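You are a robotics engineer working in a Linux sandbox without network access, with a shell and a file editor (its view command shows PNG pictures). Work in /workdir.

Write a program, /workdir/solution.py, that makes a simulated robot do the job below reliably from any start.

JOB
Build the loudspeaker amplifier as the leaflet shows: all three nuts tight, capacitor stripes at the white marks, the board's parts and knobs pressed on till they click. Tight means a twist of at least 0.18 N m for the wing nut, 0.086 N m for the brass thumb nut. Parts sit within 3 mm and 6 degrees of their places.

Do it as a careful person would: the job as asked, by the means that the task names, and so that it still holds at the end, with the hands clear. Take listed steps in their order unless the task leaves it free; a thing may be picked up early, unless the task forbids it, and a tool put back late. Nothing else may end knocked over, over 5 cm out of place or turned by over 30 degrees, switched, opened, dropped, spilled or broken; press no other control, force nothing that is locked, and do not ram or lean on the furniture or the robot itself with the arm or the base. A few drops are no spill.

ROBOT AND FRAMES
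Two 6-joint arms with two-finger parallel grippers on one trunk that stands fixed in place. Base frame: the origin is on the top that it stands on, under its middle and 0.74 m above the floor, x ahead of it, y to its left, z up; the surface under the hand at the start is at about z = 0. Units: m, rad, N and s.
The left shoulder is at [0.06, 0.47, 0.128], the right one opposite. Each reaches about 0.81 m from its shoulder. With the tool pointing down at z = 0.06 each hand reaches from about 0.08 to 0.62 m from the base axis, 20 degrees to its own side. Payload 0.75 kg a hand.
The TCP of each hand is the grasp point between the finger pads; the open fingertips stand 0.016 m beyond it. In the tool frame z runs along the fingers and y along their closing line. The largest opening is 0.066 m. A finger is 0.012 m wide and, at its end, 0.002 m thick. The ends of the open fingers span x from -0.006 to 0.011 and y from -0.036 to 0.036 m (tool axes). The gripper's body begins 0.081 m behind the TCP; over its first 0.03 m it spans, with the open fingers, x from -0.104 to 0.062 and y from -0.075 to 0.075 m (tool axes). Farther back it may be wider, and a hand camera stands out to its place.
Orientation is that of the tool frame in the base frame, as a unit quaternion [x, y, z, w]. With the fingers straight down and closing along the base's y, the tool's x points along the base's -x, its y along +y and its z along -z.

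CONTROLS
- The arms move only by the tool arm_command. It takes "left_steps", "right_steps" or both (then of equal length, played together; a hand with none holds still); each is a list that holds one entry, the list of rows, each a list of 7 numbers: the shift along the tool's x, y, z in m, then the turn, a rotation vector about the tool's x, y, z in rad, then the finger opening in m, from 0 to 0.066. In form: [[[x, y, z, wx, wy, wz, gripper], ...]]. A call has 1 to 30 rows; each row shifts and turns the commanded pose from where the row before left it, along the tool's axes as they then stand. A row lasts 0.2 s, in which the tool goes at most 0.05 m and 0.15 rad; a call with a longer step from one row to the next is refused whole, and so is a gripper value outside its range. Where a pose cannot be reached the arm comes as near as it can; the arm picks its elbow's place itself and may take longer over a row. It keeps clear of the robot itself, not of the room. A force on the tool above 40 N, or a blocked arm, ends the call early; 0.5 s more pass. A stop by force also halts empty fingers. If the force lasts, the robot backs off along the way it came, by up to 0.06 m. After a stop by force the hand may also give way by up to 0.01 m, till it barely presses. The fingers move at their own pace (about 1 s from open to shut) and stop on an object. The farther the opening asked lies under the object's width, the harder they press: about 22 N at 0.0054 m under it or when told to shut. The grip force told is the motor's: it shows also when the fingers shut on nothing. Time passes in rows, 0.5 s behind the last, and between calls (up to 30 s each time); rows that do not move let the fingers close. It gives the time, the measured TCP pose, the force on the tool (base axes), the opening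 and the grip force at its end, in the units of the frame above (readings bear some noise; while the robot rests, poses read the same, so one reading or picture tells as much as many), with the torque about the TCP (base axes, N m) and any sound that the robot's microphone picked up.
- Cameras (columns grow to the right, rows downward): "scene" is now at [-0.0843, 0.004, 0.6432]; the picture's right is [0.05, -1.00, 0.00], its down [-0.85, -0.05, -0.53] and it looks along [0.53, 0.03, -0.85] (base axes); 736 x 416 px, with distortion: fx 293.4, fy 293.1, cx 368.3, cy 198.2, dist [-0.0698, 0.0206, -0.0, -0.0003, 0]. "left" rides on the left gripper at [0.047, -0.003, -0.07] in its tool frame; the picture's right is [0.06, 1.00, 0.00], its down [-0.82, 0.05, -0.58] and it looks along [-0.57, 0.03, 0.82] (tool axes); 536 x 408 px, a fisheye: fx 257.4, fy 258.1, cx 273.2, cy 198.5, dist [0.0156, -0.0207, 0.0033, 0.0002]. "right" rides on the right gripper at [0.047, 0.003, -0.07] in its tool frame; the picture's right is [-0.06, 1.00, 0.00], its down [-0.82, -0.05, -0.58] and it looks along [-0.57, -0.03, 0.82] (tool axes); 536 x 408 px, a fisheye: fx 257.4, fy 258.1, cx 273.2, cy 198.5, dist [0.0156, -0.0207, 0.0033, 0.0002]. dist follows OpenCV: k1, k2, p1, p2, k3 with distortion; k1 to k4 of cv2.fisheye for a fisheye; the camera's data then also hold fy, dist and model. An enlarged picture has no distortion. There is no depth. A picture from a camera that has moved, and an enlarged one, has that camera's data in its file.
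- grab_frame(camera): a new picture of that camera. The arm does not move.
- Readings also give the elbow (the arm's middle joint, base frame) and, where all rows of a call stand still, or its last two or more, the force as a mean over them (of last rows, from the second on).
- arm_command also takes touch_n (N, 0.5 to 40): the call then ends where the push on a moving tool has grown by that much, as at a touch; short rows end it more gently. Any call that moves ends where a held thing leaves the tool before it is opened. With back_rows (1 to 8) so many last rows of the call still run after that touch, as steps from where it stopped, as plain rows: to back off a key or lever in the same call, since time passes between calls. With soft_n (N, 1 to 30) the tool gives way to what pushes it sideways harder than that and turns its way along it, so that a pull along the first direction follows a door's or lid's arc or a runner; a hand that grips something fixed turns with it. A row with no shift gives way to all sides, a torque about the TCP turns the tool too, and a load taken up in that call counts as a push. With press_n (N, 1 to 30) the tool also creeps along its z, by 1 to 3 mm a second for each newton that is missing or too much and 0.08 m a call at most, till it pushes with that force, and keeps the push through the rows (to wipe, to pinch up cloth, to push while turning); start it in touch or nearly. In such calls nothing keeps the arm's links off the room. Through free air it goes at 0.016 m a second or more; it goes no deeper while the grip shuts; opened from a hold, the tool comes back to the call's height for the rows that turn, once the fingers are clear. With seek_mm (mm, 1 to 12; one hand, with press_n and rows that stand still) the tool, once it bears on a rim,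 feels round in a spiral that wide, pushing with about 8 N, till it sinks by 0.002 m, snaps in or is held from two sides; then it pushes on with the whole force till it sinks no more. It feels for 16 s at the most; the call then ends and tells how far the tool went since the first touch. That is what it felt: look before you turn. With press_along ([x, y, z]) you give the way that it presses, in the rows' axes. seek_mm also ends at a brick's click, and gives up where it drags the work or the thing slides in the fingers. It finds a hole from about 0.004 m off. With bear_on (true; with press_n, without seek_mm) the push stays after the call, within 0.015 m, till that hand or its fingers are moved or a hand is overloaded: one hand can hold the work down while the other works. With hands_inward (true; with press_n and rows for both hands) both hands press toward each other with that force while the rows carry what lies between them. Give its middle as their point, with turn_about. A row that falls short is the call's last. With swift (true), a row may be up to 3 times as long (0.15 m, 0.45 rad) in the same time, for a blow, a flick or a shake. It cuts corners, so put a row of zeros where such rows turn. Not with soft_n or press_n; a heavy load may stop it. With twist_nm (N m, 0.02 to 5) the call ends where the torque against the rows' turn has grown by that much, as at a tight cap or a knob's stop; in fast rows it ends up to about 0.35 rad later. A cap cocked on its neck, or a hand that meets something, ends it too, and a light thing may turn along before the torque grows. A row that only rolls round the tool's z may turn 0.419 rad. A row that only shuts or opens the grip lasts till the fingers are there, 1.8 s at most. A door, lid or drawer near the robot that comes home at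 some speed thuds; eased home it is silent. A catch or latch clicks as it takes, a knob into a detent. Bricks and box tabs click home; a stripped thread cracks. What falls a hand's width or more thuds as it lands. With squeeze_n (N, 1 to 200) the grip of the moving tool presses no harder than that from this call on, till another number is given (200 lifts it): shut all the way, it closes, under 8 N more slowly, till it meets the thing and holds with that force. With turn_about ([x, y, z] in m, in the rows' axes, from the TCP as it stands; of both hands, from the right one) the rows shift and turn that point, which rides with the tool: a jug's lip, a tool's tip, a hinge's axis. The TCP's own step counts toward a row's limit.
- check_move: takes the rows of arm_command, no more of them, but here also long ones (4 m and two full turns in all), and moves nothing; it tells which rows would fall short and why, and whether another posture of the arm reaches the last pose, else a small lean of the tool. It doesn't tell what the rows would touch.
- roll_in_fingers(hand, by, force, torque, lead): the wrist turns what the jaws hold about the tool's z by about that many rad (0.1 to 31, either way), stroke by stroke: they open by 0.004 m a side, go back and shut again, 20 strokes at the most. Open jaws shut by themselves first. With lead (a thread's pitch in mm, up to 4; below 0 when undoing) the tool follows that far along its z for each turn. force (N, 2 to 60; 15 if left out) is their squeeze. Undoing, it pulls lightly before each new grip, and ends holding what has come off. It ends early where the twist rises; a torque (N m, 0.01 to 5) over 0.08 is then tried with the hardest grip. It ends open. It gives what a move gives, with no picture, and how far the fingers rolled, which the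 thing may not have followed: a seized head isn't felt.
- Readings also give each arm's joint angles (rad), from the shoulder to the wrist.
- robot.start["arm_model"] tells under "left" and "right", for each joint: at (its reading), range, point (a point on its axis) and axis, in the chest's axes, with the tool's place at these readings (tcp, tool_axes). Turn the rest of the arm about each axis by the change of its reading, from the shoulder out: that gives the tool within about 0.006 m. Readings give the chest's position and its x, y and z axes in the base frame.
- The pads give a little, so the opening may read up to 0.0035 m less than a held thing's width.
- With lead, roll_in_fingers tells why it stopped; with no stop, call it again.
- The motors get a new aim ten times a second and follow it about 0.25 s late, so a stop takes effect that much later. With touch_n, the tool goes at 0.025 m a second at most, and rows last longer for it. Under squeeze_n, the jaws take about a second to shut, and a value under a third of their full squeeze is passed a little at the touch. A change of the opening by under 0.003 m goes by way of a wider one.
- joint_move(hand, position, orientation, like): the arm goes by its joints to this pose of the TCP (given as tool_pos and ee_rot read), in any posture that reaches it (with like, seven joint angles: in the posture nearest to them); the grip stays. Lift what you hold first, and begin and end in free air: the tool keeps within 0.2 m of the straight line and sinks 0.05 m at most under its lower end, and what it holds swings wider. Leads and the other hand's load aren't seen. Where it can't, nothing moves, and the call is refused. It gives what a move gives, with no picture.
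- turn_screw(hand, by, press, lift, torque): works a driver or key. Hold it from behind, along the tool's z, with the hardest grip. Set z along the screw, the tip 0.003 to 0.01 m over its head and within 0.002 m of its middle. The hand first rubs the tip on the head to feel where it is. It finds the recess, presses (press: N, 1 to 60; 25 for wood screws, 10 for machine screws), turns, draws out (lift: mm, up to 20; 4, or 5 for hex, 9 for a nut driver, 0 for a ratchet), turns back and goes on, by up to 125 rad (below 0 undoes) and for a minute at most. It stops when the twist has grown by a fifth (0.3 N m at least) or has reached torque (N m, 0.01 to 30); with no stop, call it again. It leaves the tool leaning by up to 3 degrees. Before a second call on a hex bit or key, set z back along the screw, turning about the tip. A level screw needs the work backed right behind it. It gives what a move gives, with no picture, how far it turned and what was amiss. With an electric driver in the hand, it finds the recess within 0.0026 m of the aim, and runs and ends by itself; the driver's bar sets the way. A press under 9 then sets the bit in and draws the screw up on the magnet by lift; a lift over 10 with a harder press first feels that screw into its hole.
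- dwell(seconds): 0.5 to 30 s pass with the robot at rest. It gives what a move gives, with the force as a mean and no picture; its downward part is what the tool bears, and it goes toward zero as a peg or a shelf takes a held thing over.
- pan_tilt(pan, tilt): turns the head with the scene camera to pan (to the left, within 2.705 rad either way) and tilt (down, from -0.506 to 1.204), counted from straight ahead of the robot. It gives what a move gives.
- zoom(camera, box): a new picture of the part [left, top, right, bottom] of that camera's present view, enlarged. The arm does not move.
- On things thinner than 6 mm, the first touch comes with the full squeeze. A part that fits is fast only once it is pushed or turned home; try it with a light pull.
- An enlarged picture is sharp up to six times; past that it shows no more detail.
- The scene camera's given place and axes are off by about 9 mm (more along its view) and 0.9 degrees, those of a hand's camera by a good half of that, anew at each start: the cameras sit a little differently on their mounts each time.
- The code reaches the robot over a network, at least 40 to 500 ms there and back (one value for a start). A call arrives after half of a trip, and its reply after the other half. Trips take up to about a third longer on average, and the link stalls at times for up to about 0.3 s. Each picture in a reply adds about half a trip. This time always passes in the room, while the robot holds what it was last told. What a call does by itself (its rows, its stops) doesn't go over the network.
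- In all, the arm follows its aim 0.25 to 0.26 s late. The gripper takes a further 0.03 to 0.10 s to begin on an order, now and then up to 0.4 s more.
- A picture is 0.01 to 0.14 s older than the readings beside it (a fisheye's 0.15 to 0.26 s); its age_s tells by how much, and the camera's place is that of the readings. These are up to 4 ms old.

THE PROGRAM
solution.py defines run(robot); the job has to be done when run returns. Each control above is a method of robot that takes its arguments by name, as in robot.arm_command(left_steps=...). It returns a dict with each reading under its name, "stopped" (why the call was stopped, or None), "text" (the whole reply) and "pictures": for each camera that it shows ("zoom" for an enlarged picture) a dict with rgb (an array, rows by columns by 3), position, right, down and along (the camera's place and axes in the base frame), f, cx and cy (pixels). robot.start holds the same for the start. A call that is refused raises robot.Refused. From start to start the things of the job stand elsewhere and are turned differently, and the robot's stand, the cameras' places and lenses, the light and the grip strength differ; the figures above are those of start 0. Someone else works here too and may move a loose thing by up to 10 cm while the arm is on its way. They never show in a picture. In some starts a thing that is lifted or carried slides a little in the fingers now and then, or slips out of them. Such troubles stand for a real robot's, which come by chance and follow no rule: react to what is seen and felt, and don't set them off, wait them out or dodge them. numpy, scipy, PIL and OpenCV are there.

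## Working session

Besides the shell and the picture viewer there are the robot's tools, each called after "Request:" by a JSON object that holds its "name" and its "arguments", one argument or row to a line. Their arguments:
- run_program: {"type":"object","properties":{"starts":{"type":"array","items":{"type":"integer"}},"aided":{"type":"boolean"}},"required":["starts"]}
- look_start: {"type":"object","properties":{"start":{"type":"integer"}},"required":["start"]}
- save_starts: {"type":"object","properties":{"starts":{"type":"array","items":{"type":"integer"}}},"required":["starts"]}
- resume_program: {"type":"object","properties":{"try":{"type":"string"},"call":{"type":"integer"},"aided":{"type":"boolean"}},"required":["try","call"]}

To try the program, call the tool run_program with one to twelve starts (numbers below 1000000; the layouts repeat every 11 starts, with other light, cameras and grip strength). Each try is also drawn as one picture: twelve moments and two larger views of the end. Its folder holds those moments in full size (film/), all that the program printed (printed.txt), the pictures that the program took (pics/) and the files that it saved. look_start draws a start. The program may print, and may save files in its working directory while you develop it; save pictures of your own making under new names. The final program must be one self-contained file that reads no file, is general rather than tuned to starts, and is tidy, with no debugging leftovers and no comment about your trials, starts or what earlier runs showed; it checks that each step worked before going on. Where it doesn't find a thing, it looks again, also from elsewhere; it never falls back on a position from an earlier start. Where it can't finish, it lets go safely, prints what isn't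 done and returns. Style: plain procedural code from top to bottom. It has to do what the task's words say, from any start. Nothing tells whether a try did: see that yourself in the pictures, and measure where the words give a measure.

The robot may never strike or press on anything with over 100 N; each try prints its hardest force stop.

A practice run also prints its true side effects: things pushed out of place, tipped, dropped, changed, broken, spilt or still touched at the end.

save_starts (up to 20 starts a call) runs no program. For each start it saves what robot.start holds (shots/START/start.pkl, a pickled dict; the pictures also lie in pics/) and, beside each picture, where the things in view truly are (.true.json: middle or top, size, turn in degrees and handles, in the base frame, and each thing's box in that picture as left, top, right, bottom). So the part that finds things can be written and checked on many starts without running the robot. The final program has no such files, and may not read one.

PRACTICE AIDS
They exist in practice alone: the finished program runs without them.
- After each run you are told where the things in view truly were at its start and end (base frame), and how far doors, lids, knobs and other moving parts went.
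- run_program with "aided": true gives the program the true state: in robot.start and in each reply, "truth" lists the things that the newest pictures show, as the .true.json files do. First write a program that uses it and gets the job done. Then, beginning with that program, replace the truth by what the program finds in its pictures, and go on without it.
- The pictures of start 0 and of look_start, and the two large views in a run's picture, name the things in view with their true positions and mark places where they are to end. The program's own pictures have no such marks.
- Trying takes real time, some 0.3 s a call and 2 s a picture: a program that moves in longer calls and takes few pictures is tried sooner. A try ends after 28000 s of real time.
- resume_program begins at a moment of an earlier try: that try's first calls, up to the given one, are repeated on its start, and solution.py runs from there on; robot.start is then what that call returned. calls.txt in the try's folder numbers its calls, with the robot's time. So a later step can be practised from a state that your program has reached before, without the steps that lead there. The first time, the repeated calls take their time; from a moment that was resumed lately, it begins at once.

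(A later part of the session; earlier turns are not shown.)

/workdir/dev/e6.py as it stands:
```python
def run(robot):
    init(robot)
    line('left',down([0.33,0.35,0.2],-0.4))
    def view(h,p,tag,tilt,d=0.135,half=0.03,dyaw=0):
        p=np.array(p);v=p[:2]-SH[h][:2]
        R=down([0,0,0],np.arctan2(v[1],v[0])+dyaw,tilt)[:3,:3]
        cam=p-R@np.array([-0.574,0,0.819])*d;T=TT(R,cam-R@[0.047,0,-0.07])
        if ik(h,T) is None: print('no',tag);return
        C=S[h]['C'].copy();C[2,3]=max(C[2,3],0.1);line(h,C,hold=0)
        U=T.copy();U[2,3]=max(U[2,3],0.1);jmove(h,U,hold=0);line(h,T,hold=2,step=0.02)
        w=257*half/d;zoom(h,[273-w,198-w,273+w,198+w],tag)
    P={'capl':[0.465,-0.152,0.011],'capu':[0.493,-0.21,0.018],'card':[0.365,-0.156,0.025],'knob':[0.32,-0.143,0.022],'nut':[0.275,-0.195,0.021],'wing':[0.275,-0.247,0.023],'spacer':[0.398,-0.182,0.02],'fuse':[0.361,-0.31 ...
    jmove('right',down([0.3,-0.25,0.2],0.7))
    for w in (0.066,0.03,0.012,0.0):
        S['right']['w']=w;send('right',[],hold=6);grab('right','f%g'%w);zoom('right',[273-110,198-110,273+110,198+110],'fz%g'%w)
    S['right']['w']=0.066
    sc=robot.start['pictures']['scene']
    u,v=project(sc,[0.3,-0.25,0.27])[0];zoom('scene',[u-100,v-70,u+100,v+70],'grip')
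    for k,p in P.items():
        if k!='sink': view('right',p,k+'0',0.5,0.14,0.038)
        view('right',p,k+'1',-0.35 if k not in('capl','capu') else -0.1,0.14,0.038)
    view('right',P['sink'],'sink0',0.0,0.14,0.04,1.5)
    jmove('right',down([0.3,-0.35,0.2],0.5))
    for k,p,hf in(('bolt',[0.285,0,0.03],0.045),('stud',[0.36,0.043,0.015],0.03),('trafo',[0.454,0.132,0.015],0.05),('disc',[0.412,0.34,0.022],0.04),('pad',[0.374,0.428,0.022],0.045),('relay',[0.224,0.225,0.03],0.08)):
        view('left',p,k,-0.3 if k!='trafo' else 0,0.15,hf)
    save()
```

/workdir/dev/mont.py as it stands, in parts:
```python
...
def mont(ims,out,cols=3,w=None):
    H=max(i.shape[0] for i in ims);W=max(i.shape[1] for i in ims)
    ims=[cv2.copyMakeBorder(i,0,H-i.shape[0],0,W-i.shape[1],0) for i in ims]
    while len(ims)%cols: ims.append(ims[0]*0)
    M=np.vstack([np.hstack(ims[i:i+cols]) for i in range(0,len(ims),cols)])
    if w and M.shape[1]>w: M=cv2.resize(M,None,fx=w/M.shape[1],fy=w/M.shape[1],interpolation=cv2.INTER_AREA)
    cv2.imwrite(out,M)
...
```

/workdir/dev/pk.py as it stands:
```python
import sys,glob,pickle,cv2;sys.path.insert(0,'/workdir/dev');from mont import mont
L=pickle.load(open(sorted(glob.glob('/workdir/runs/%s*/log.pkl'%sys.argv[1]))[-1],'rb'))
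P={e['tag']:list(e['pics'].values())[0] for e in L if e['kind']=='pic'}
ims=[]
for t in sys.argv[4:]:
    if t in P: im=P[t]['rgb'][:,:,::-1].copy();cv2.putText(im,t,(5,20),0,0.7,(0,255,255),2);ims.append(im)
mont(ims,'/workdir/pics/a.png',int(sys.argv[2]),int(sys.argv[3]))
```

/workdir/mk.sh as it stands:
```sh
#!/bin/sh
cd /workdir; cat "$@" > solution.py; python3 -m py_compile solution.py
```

View /workdir/pics/b.png

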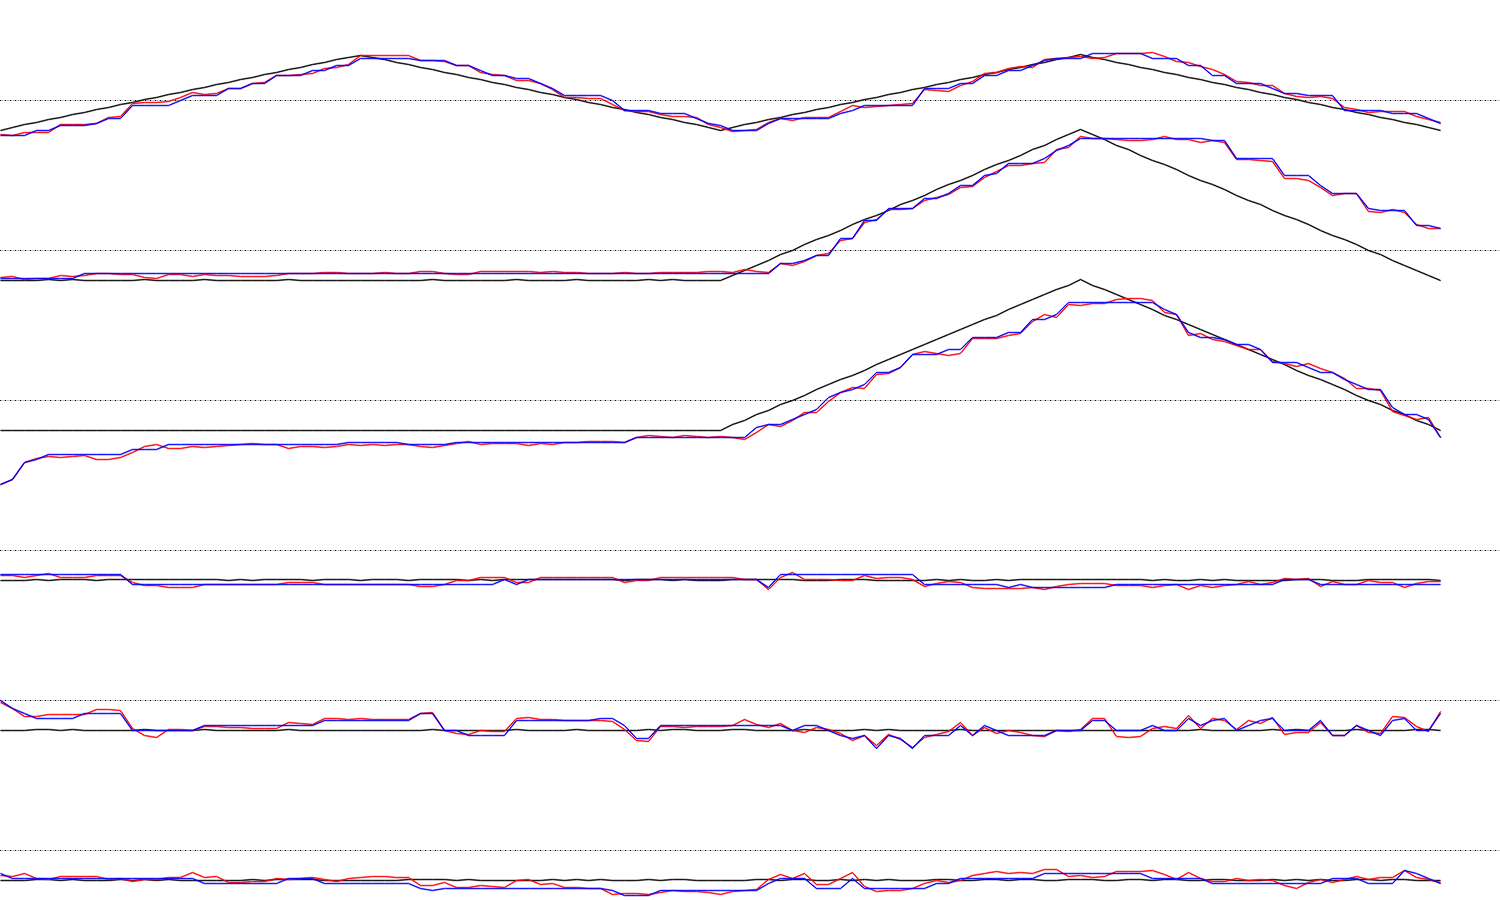

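View /workdir/pics/a.png

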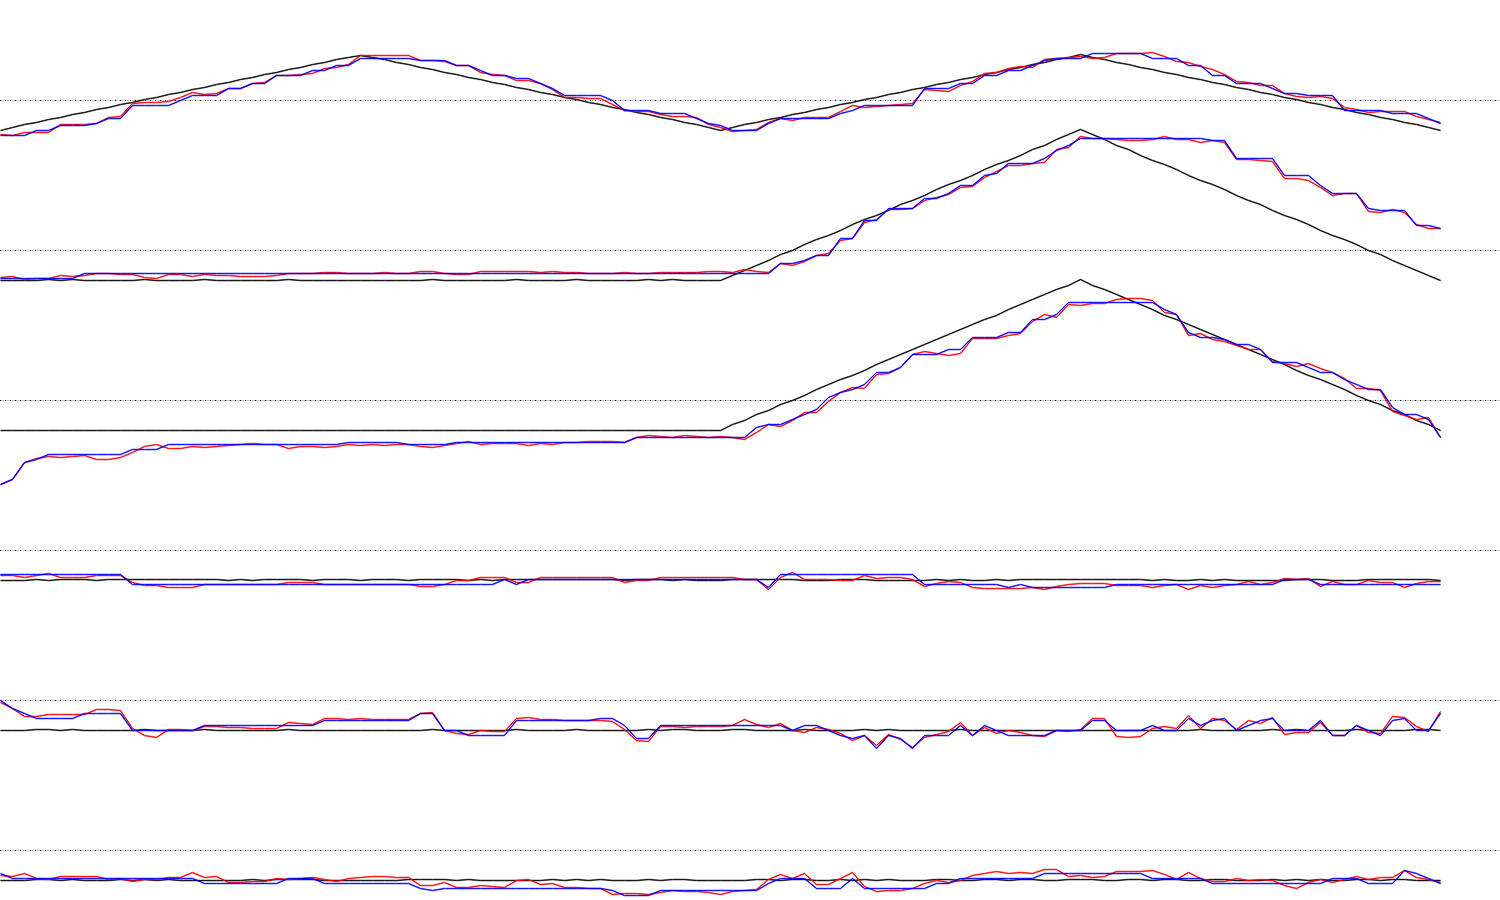

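```bash
cd /workdir; sed -i "s/if k!='sink': view('right',p,k+'0',0.5,0.14,0.038)/if k!='sink': view('right',p,k+'0',0.5 if k not in('capl','capu') else 0.15,0.14,0.038)/; s/if ik(h,T) is None: print/if ik(h,TT(None,[0,0,0.06])@T) is None: print/; s/-0.35 if k not in('capl','capu') else -0.1/-0.35/" dev/e6.py; ./mk.sh dev/base.py dev/e6.py
```

```text
(no output)
```

Request:
{"name": "run_program", "arguments": {
  "starts": [0]
}}

```text
start 0: the program ran to its end; ended at 135 s after 112 calls; force stops 0; side effects: none; picture: runs/009_start0/film.png
truly, at the start (base frame, m): amplifier chassis middle [0.375, -0.003, 0.028], turned -1.0 degrees; rubber pad middle [0.374, 0.428, 0.022], turned -67.0 degrees; ring transformer middle [0.454, 0.132, 0.015], turned 179.0 degrees; clamp disc middle [0.412, 0.34, 0.022], turned -67.0 degrees; green amplifier board middle [0.224, 0.225, 0.024], turned -133.0 degrees; white spacer middle [0.391, 0.108, 0.006], turned -73.0 degrees; white spacer middle [0.367, -0.101, 0.006], turned 85.0 degrees; white spacer middle [0.398, -0.182, 0.02], turned -150.0 degrees; white spacer middle [0.53, -0.193, 0.006], turned 69.0 degrees; wing nut middle [0.275, -0.247, 0.023], turned -90.0 degrees; brass thumb nut middle [0.278, -0.121, 0.021], turned -94.0 degrees; blue filter capacitor middle [0.465, -0.152, 0.011], turned 89.0 degrees; brass thumb nut middle [0.275, -0.195, 0.021], turned -90.0 degrees; blue filter capacitor middle [0.493, -0.21, 0.018], turned -150.0 degrees; black heat sink middle [0.163, -0.329, 0.007], turned -100.0 degrees; red tone card middle [0.365, -0.156, 0.025], turned -90.0 degrees
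truly, at the end (base frame, m): amplifier chassis middle [0.375, -0.003, 0.028], turned -1.0 degrees; rubber pad middle [0.374, 0.428, 0.022], turned -67.0 degrees; ring transformer middle [0.454, 0.132, 0.015], turned 179.0 degrees; clamp disc middle [0.412, 0.34, 0.022], turned -67.0 degrees; green amplifier board middle [0.224, 0.225, 0.024], turned -133.0 degrees; white spacer middle [0.391, 0.108, 0.006], turned -73.0 degrees; white spacer middle [0.367, -0.101, 0.006], turned 85.0 degrees; white spacer middle [0.398, -0.182, 0.02], turned -150.0 degrees; white spacer middle [0.53, -0.193, 0.006], turned 69.0 degrees; wing nut middle [0.312, -0.236, 0.023], turned -86.0 degrees; brass thumb nut middle [0.278, -0.121, 0.021], turned -94.0 degrees; blue filter capacitor middle [0.465, -0.152, 0.011], turned 89.0 degrees; brass thumb nut middle [0.275, -0.195, 0.021], turned -90.0 degrees; blue filter capacitor middle [0.493, -0.21, 0.018], turned -150.0 degrees; black heat sink middle [0.163, -0.329, 0.007], turned -100.0 degrees; red tone card middle [0.365, -0.156, 0.025], turned -90.0 degrees
STOP stopped in row 6 (left hand): the arm was blocked (upper arm on something outside); the commanded po
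STOP stopped in row 3 (left hand): the arm was blocked (upper arm on something outside); the commanded po
```

```bash
cd /workdir; python3 dev/pk.py 009 3 1610 capl0 capl1 capu1 card1 knob1 nut1 wing0 wing1 spacer1; cp pics/a.png pics/b.png;  python3 dev/pk.py 009 3 1610 fuse0 sink0 sink1 bolt stud trafo disc pad relay
```

```text
(no output)
```

View /workdir/pics/b.png

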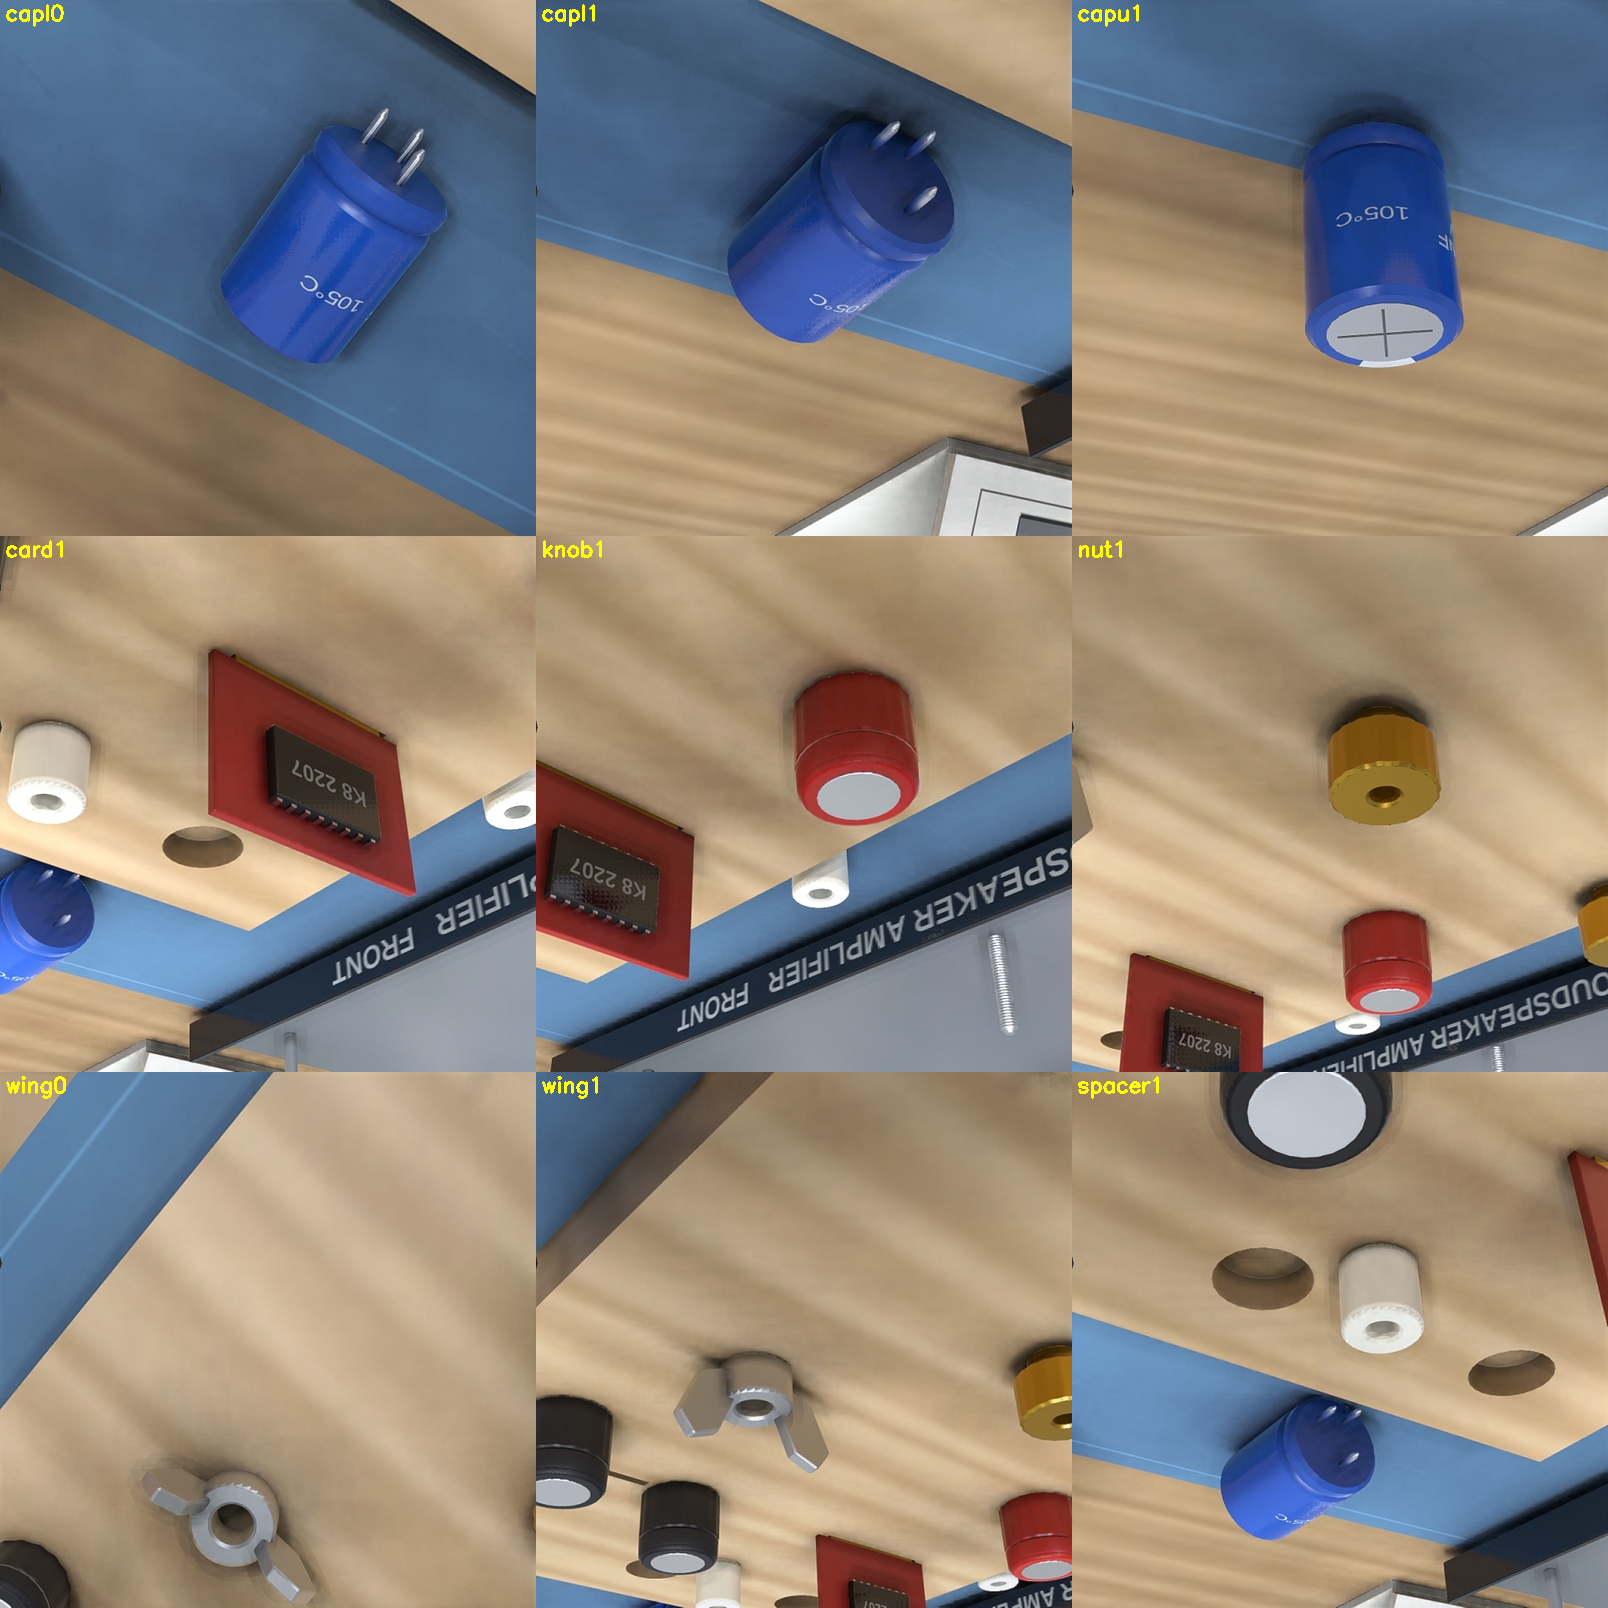

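View /workdir/pics/a.png

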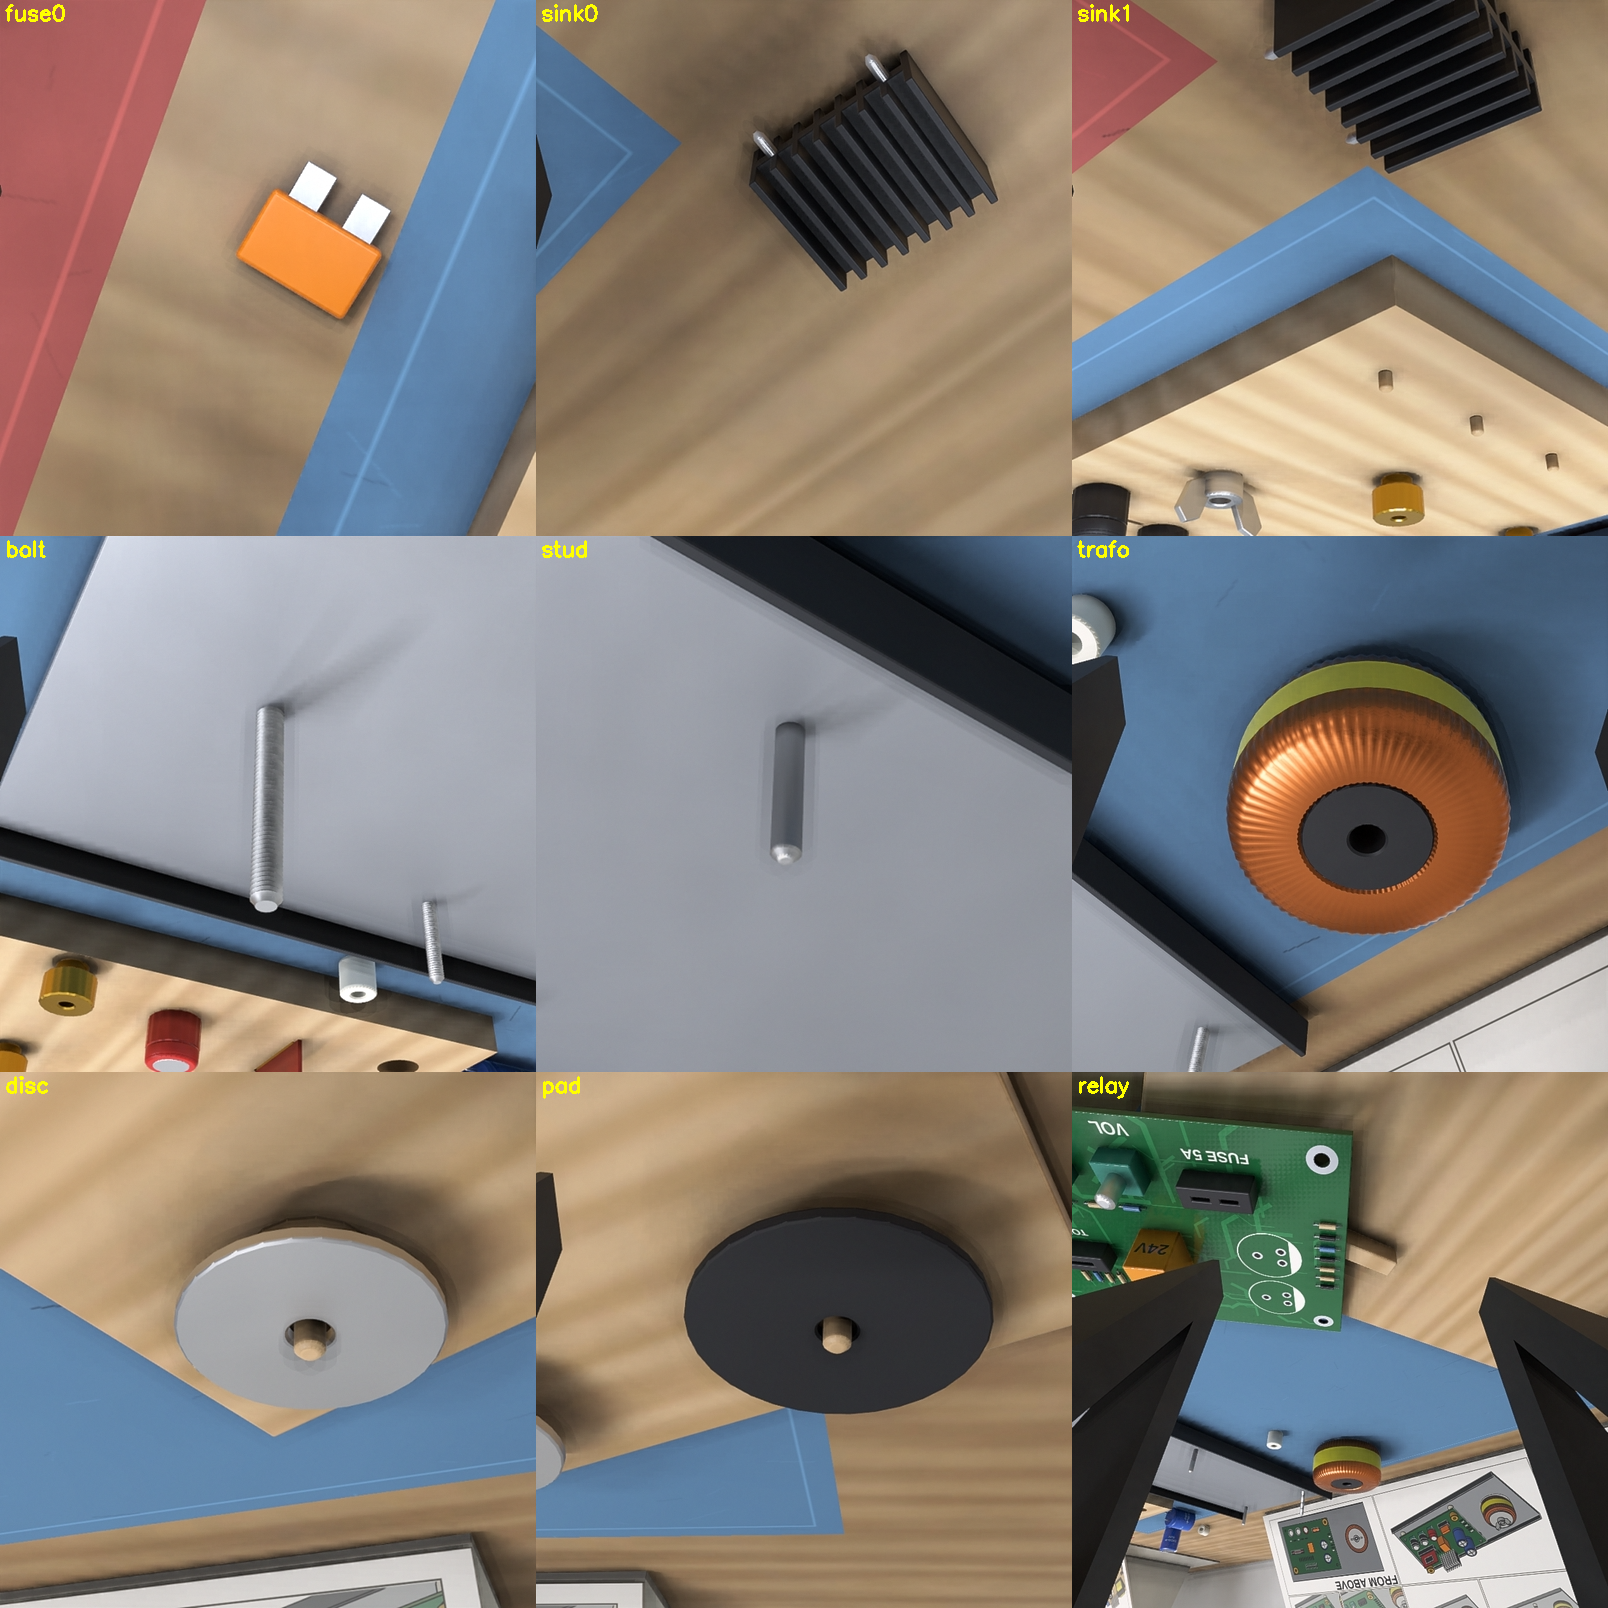

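```bash
cd /workdir
python3 dev/pk.py 009 3 1610 f0.066 fz0.066 fz0.03 fz0.012 fz0 grip
```

```text
(no output)
```

View /workdir/pics/a.png

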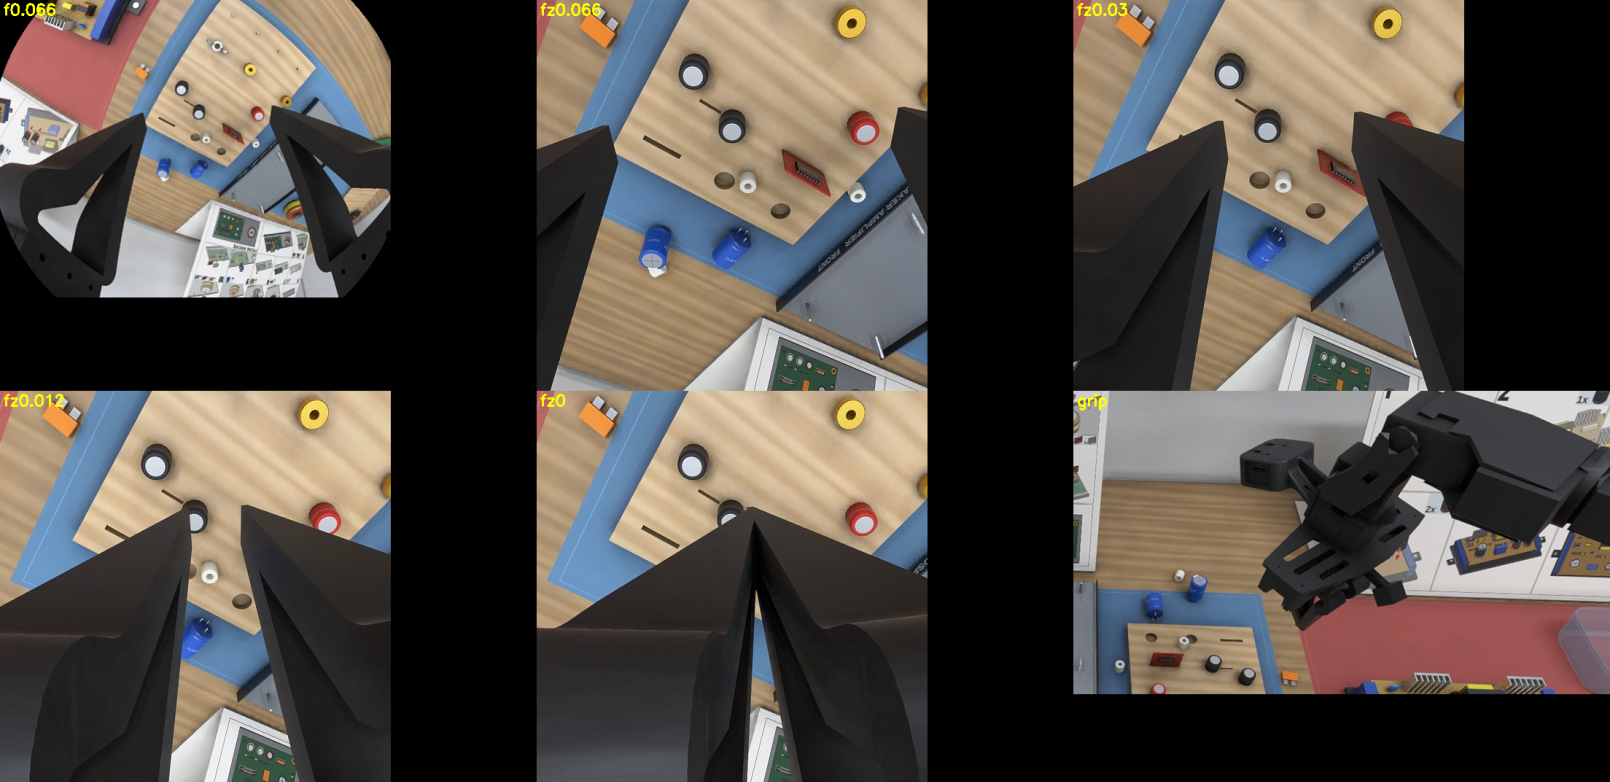

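```bash
cd /workdir
cat > dev/a10.py <<'E'
exec(open('/workdir/dev/base.py').read())
import sys;sys.path.insert(0,'/workdir/dev');from mont import mont
L=pickle.load(open('/workdir/runs/009_start0/log.pkl','rb'))
P={e['tag']:e for e in L if e['kind']=='pic'}
ims=[]
for t in('fz0.066','fz0.03','fz0.012'):
    p=P[t]['pics']['zoom'];print(t,P[t]['read']['right_width'],p['f'],p['cx'],p['cy'])
    im=(255*(p['rgb'][:,:,::-1]/255.)**0.5).astype(np.uint8)
    im=cv2.resize(im,None,fx=1.5,fy=1.5,interpolation=cv2.INTER_CUBIC)
    if t!='fz0.012': ims.append(im)
for t in('f0.066','f0.03'):
    p=P[t]['pics']['right'];im=(255*(p['rgb'][:,:,::-1]/255.)**0.5).astype(np.uint8);ims.append(cv2.resize(im,None,fx=1.5,fy=1.5,interpolation=cv2.INTER_CUBIC))
mont(ims,'/workdir/pics/a.png',2)
E
python3 dev/a10.py
```

```text
fz0.066 0.0659 550.8 268.4 269.2
fz0.03 0.0301 550.8 268.4 269.2
fz0.012 0.0121 550.8 268.4 269.2
```

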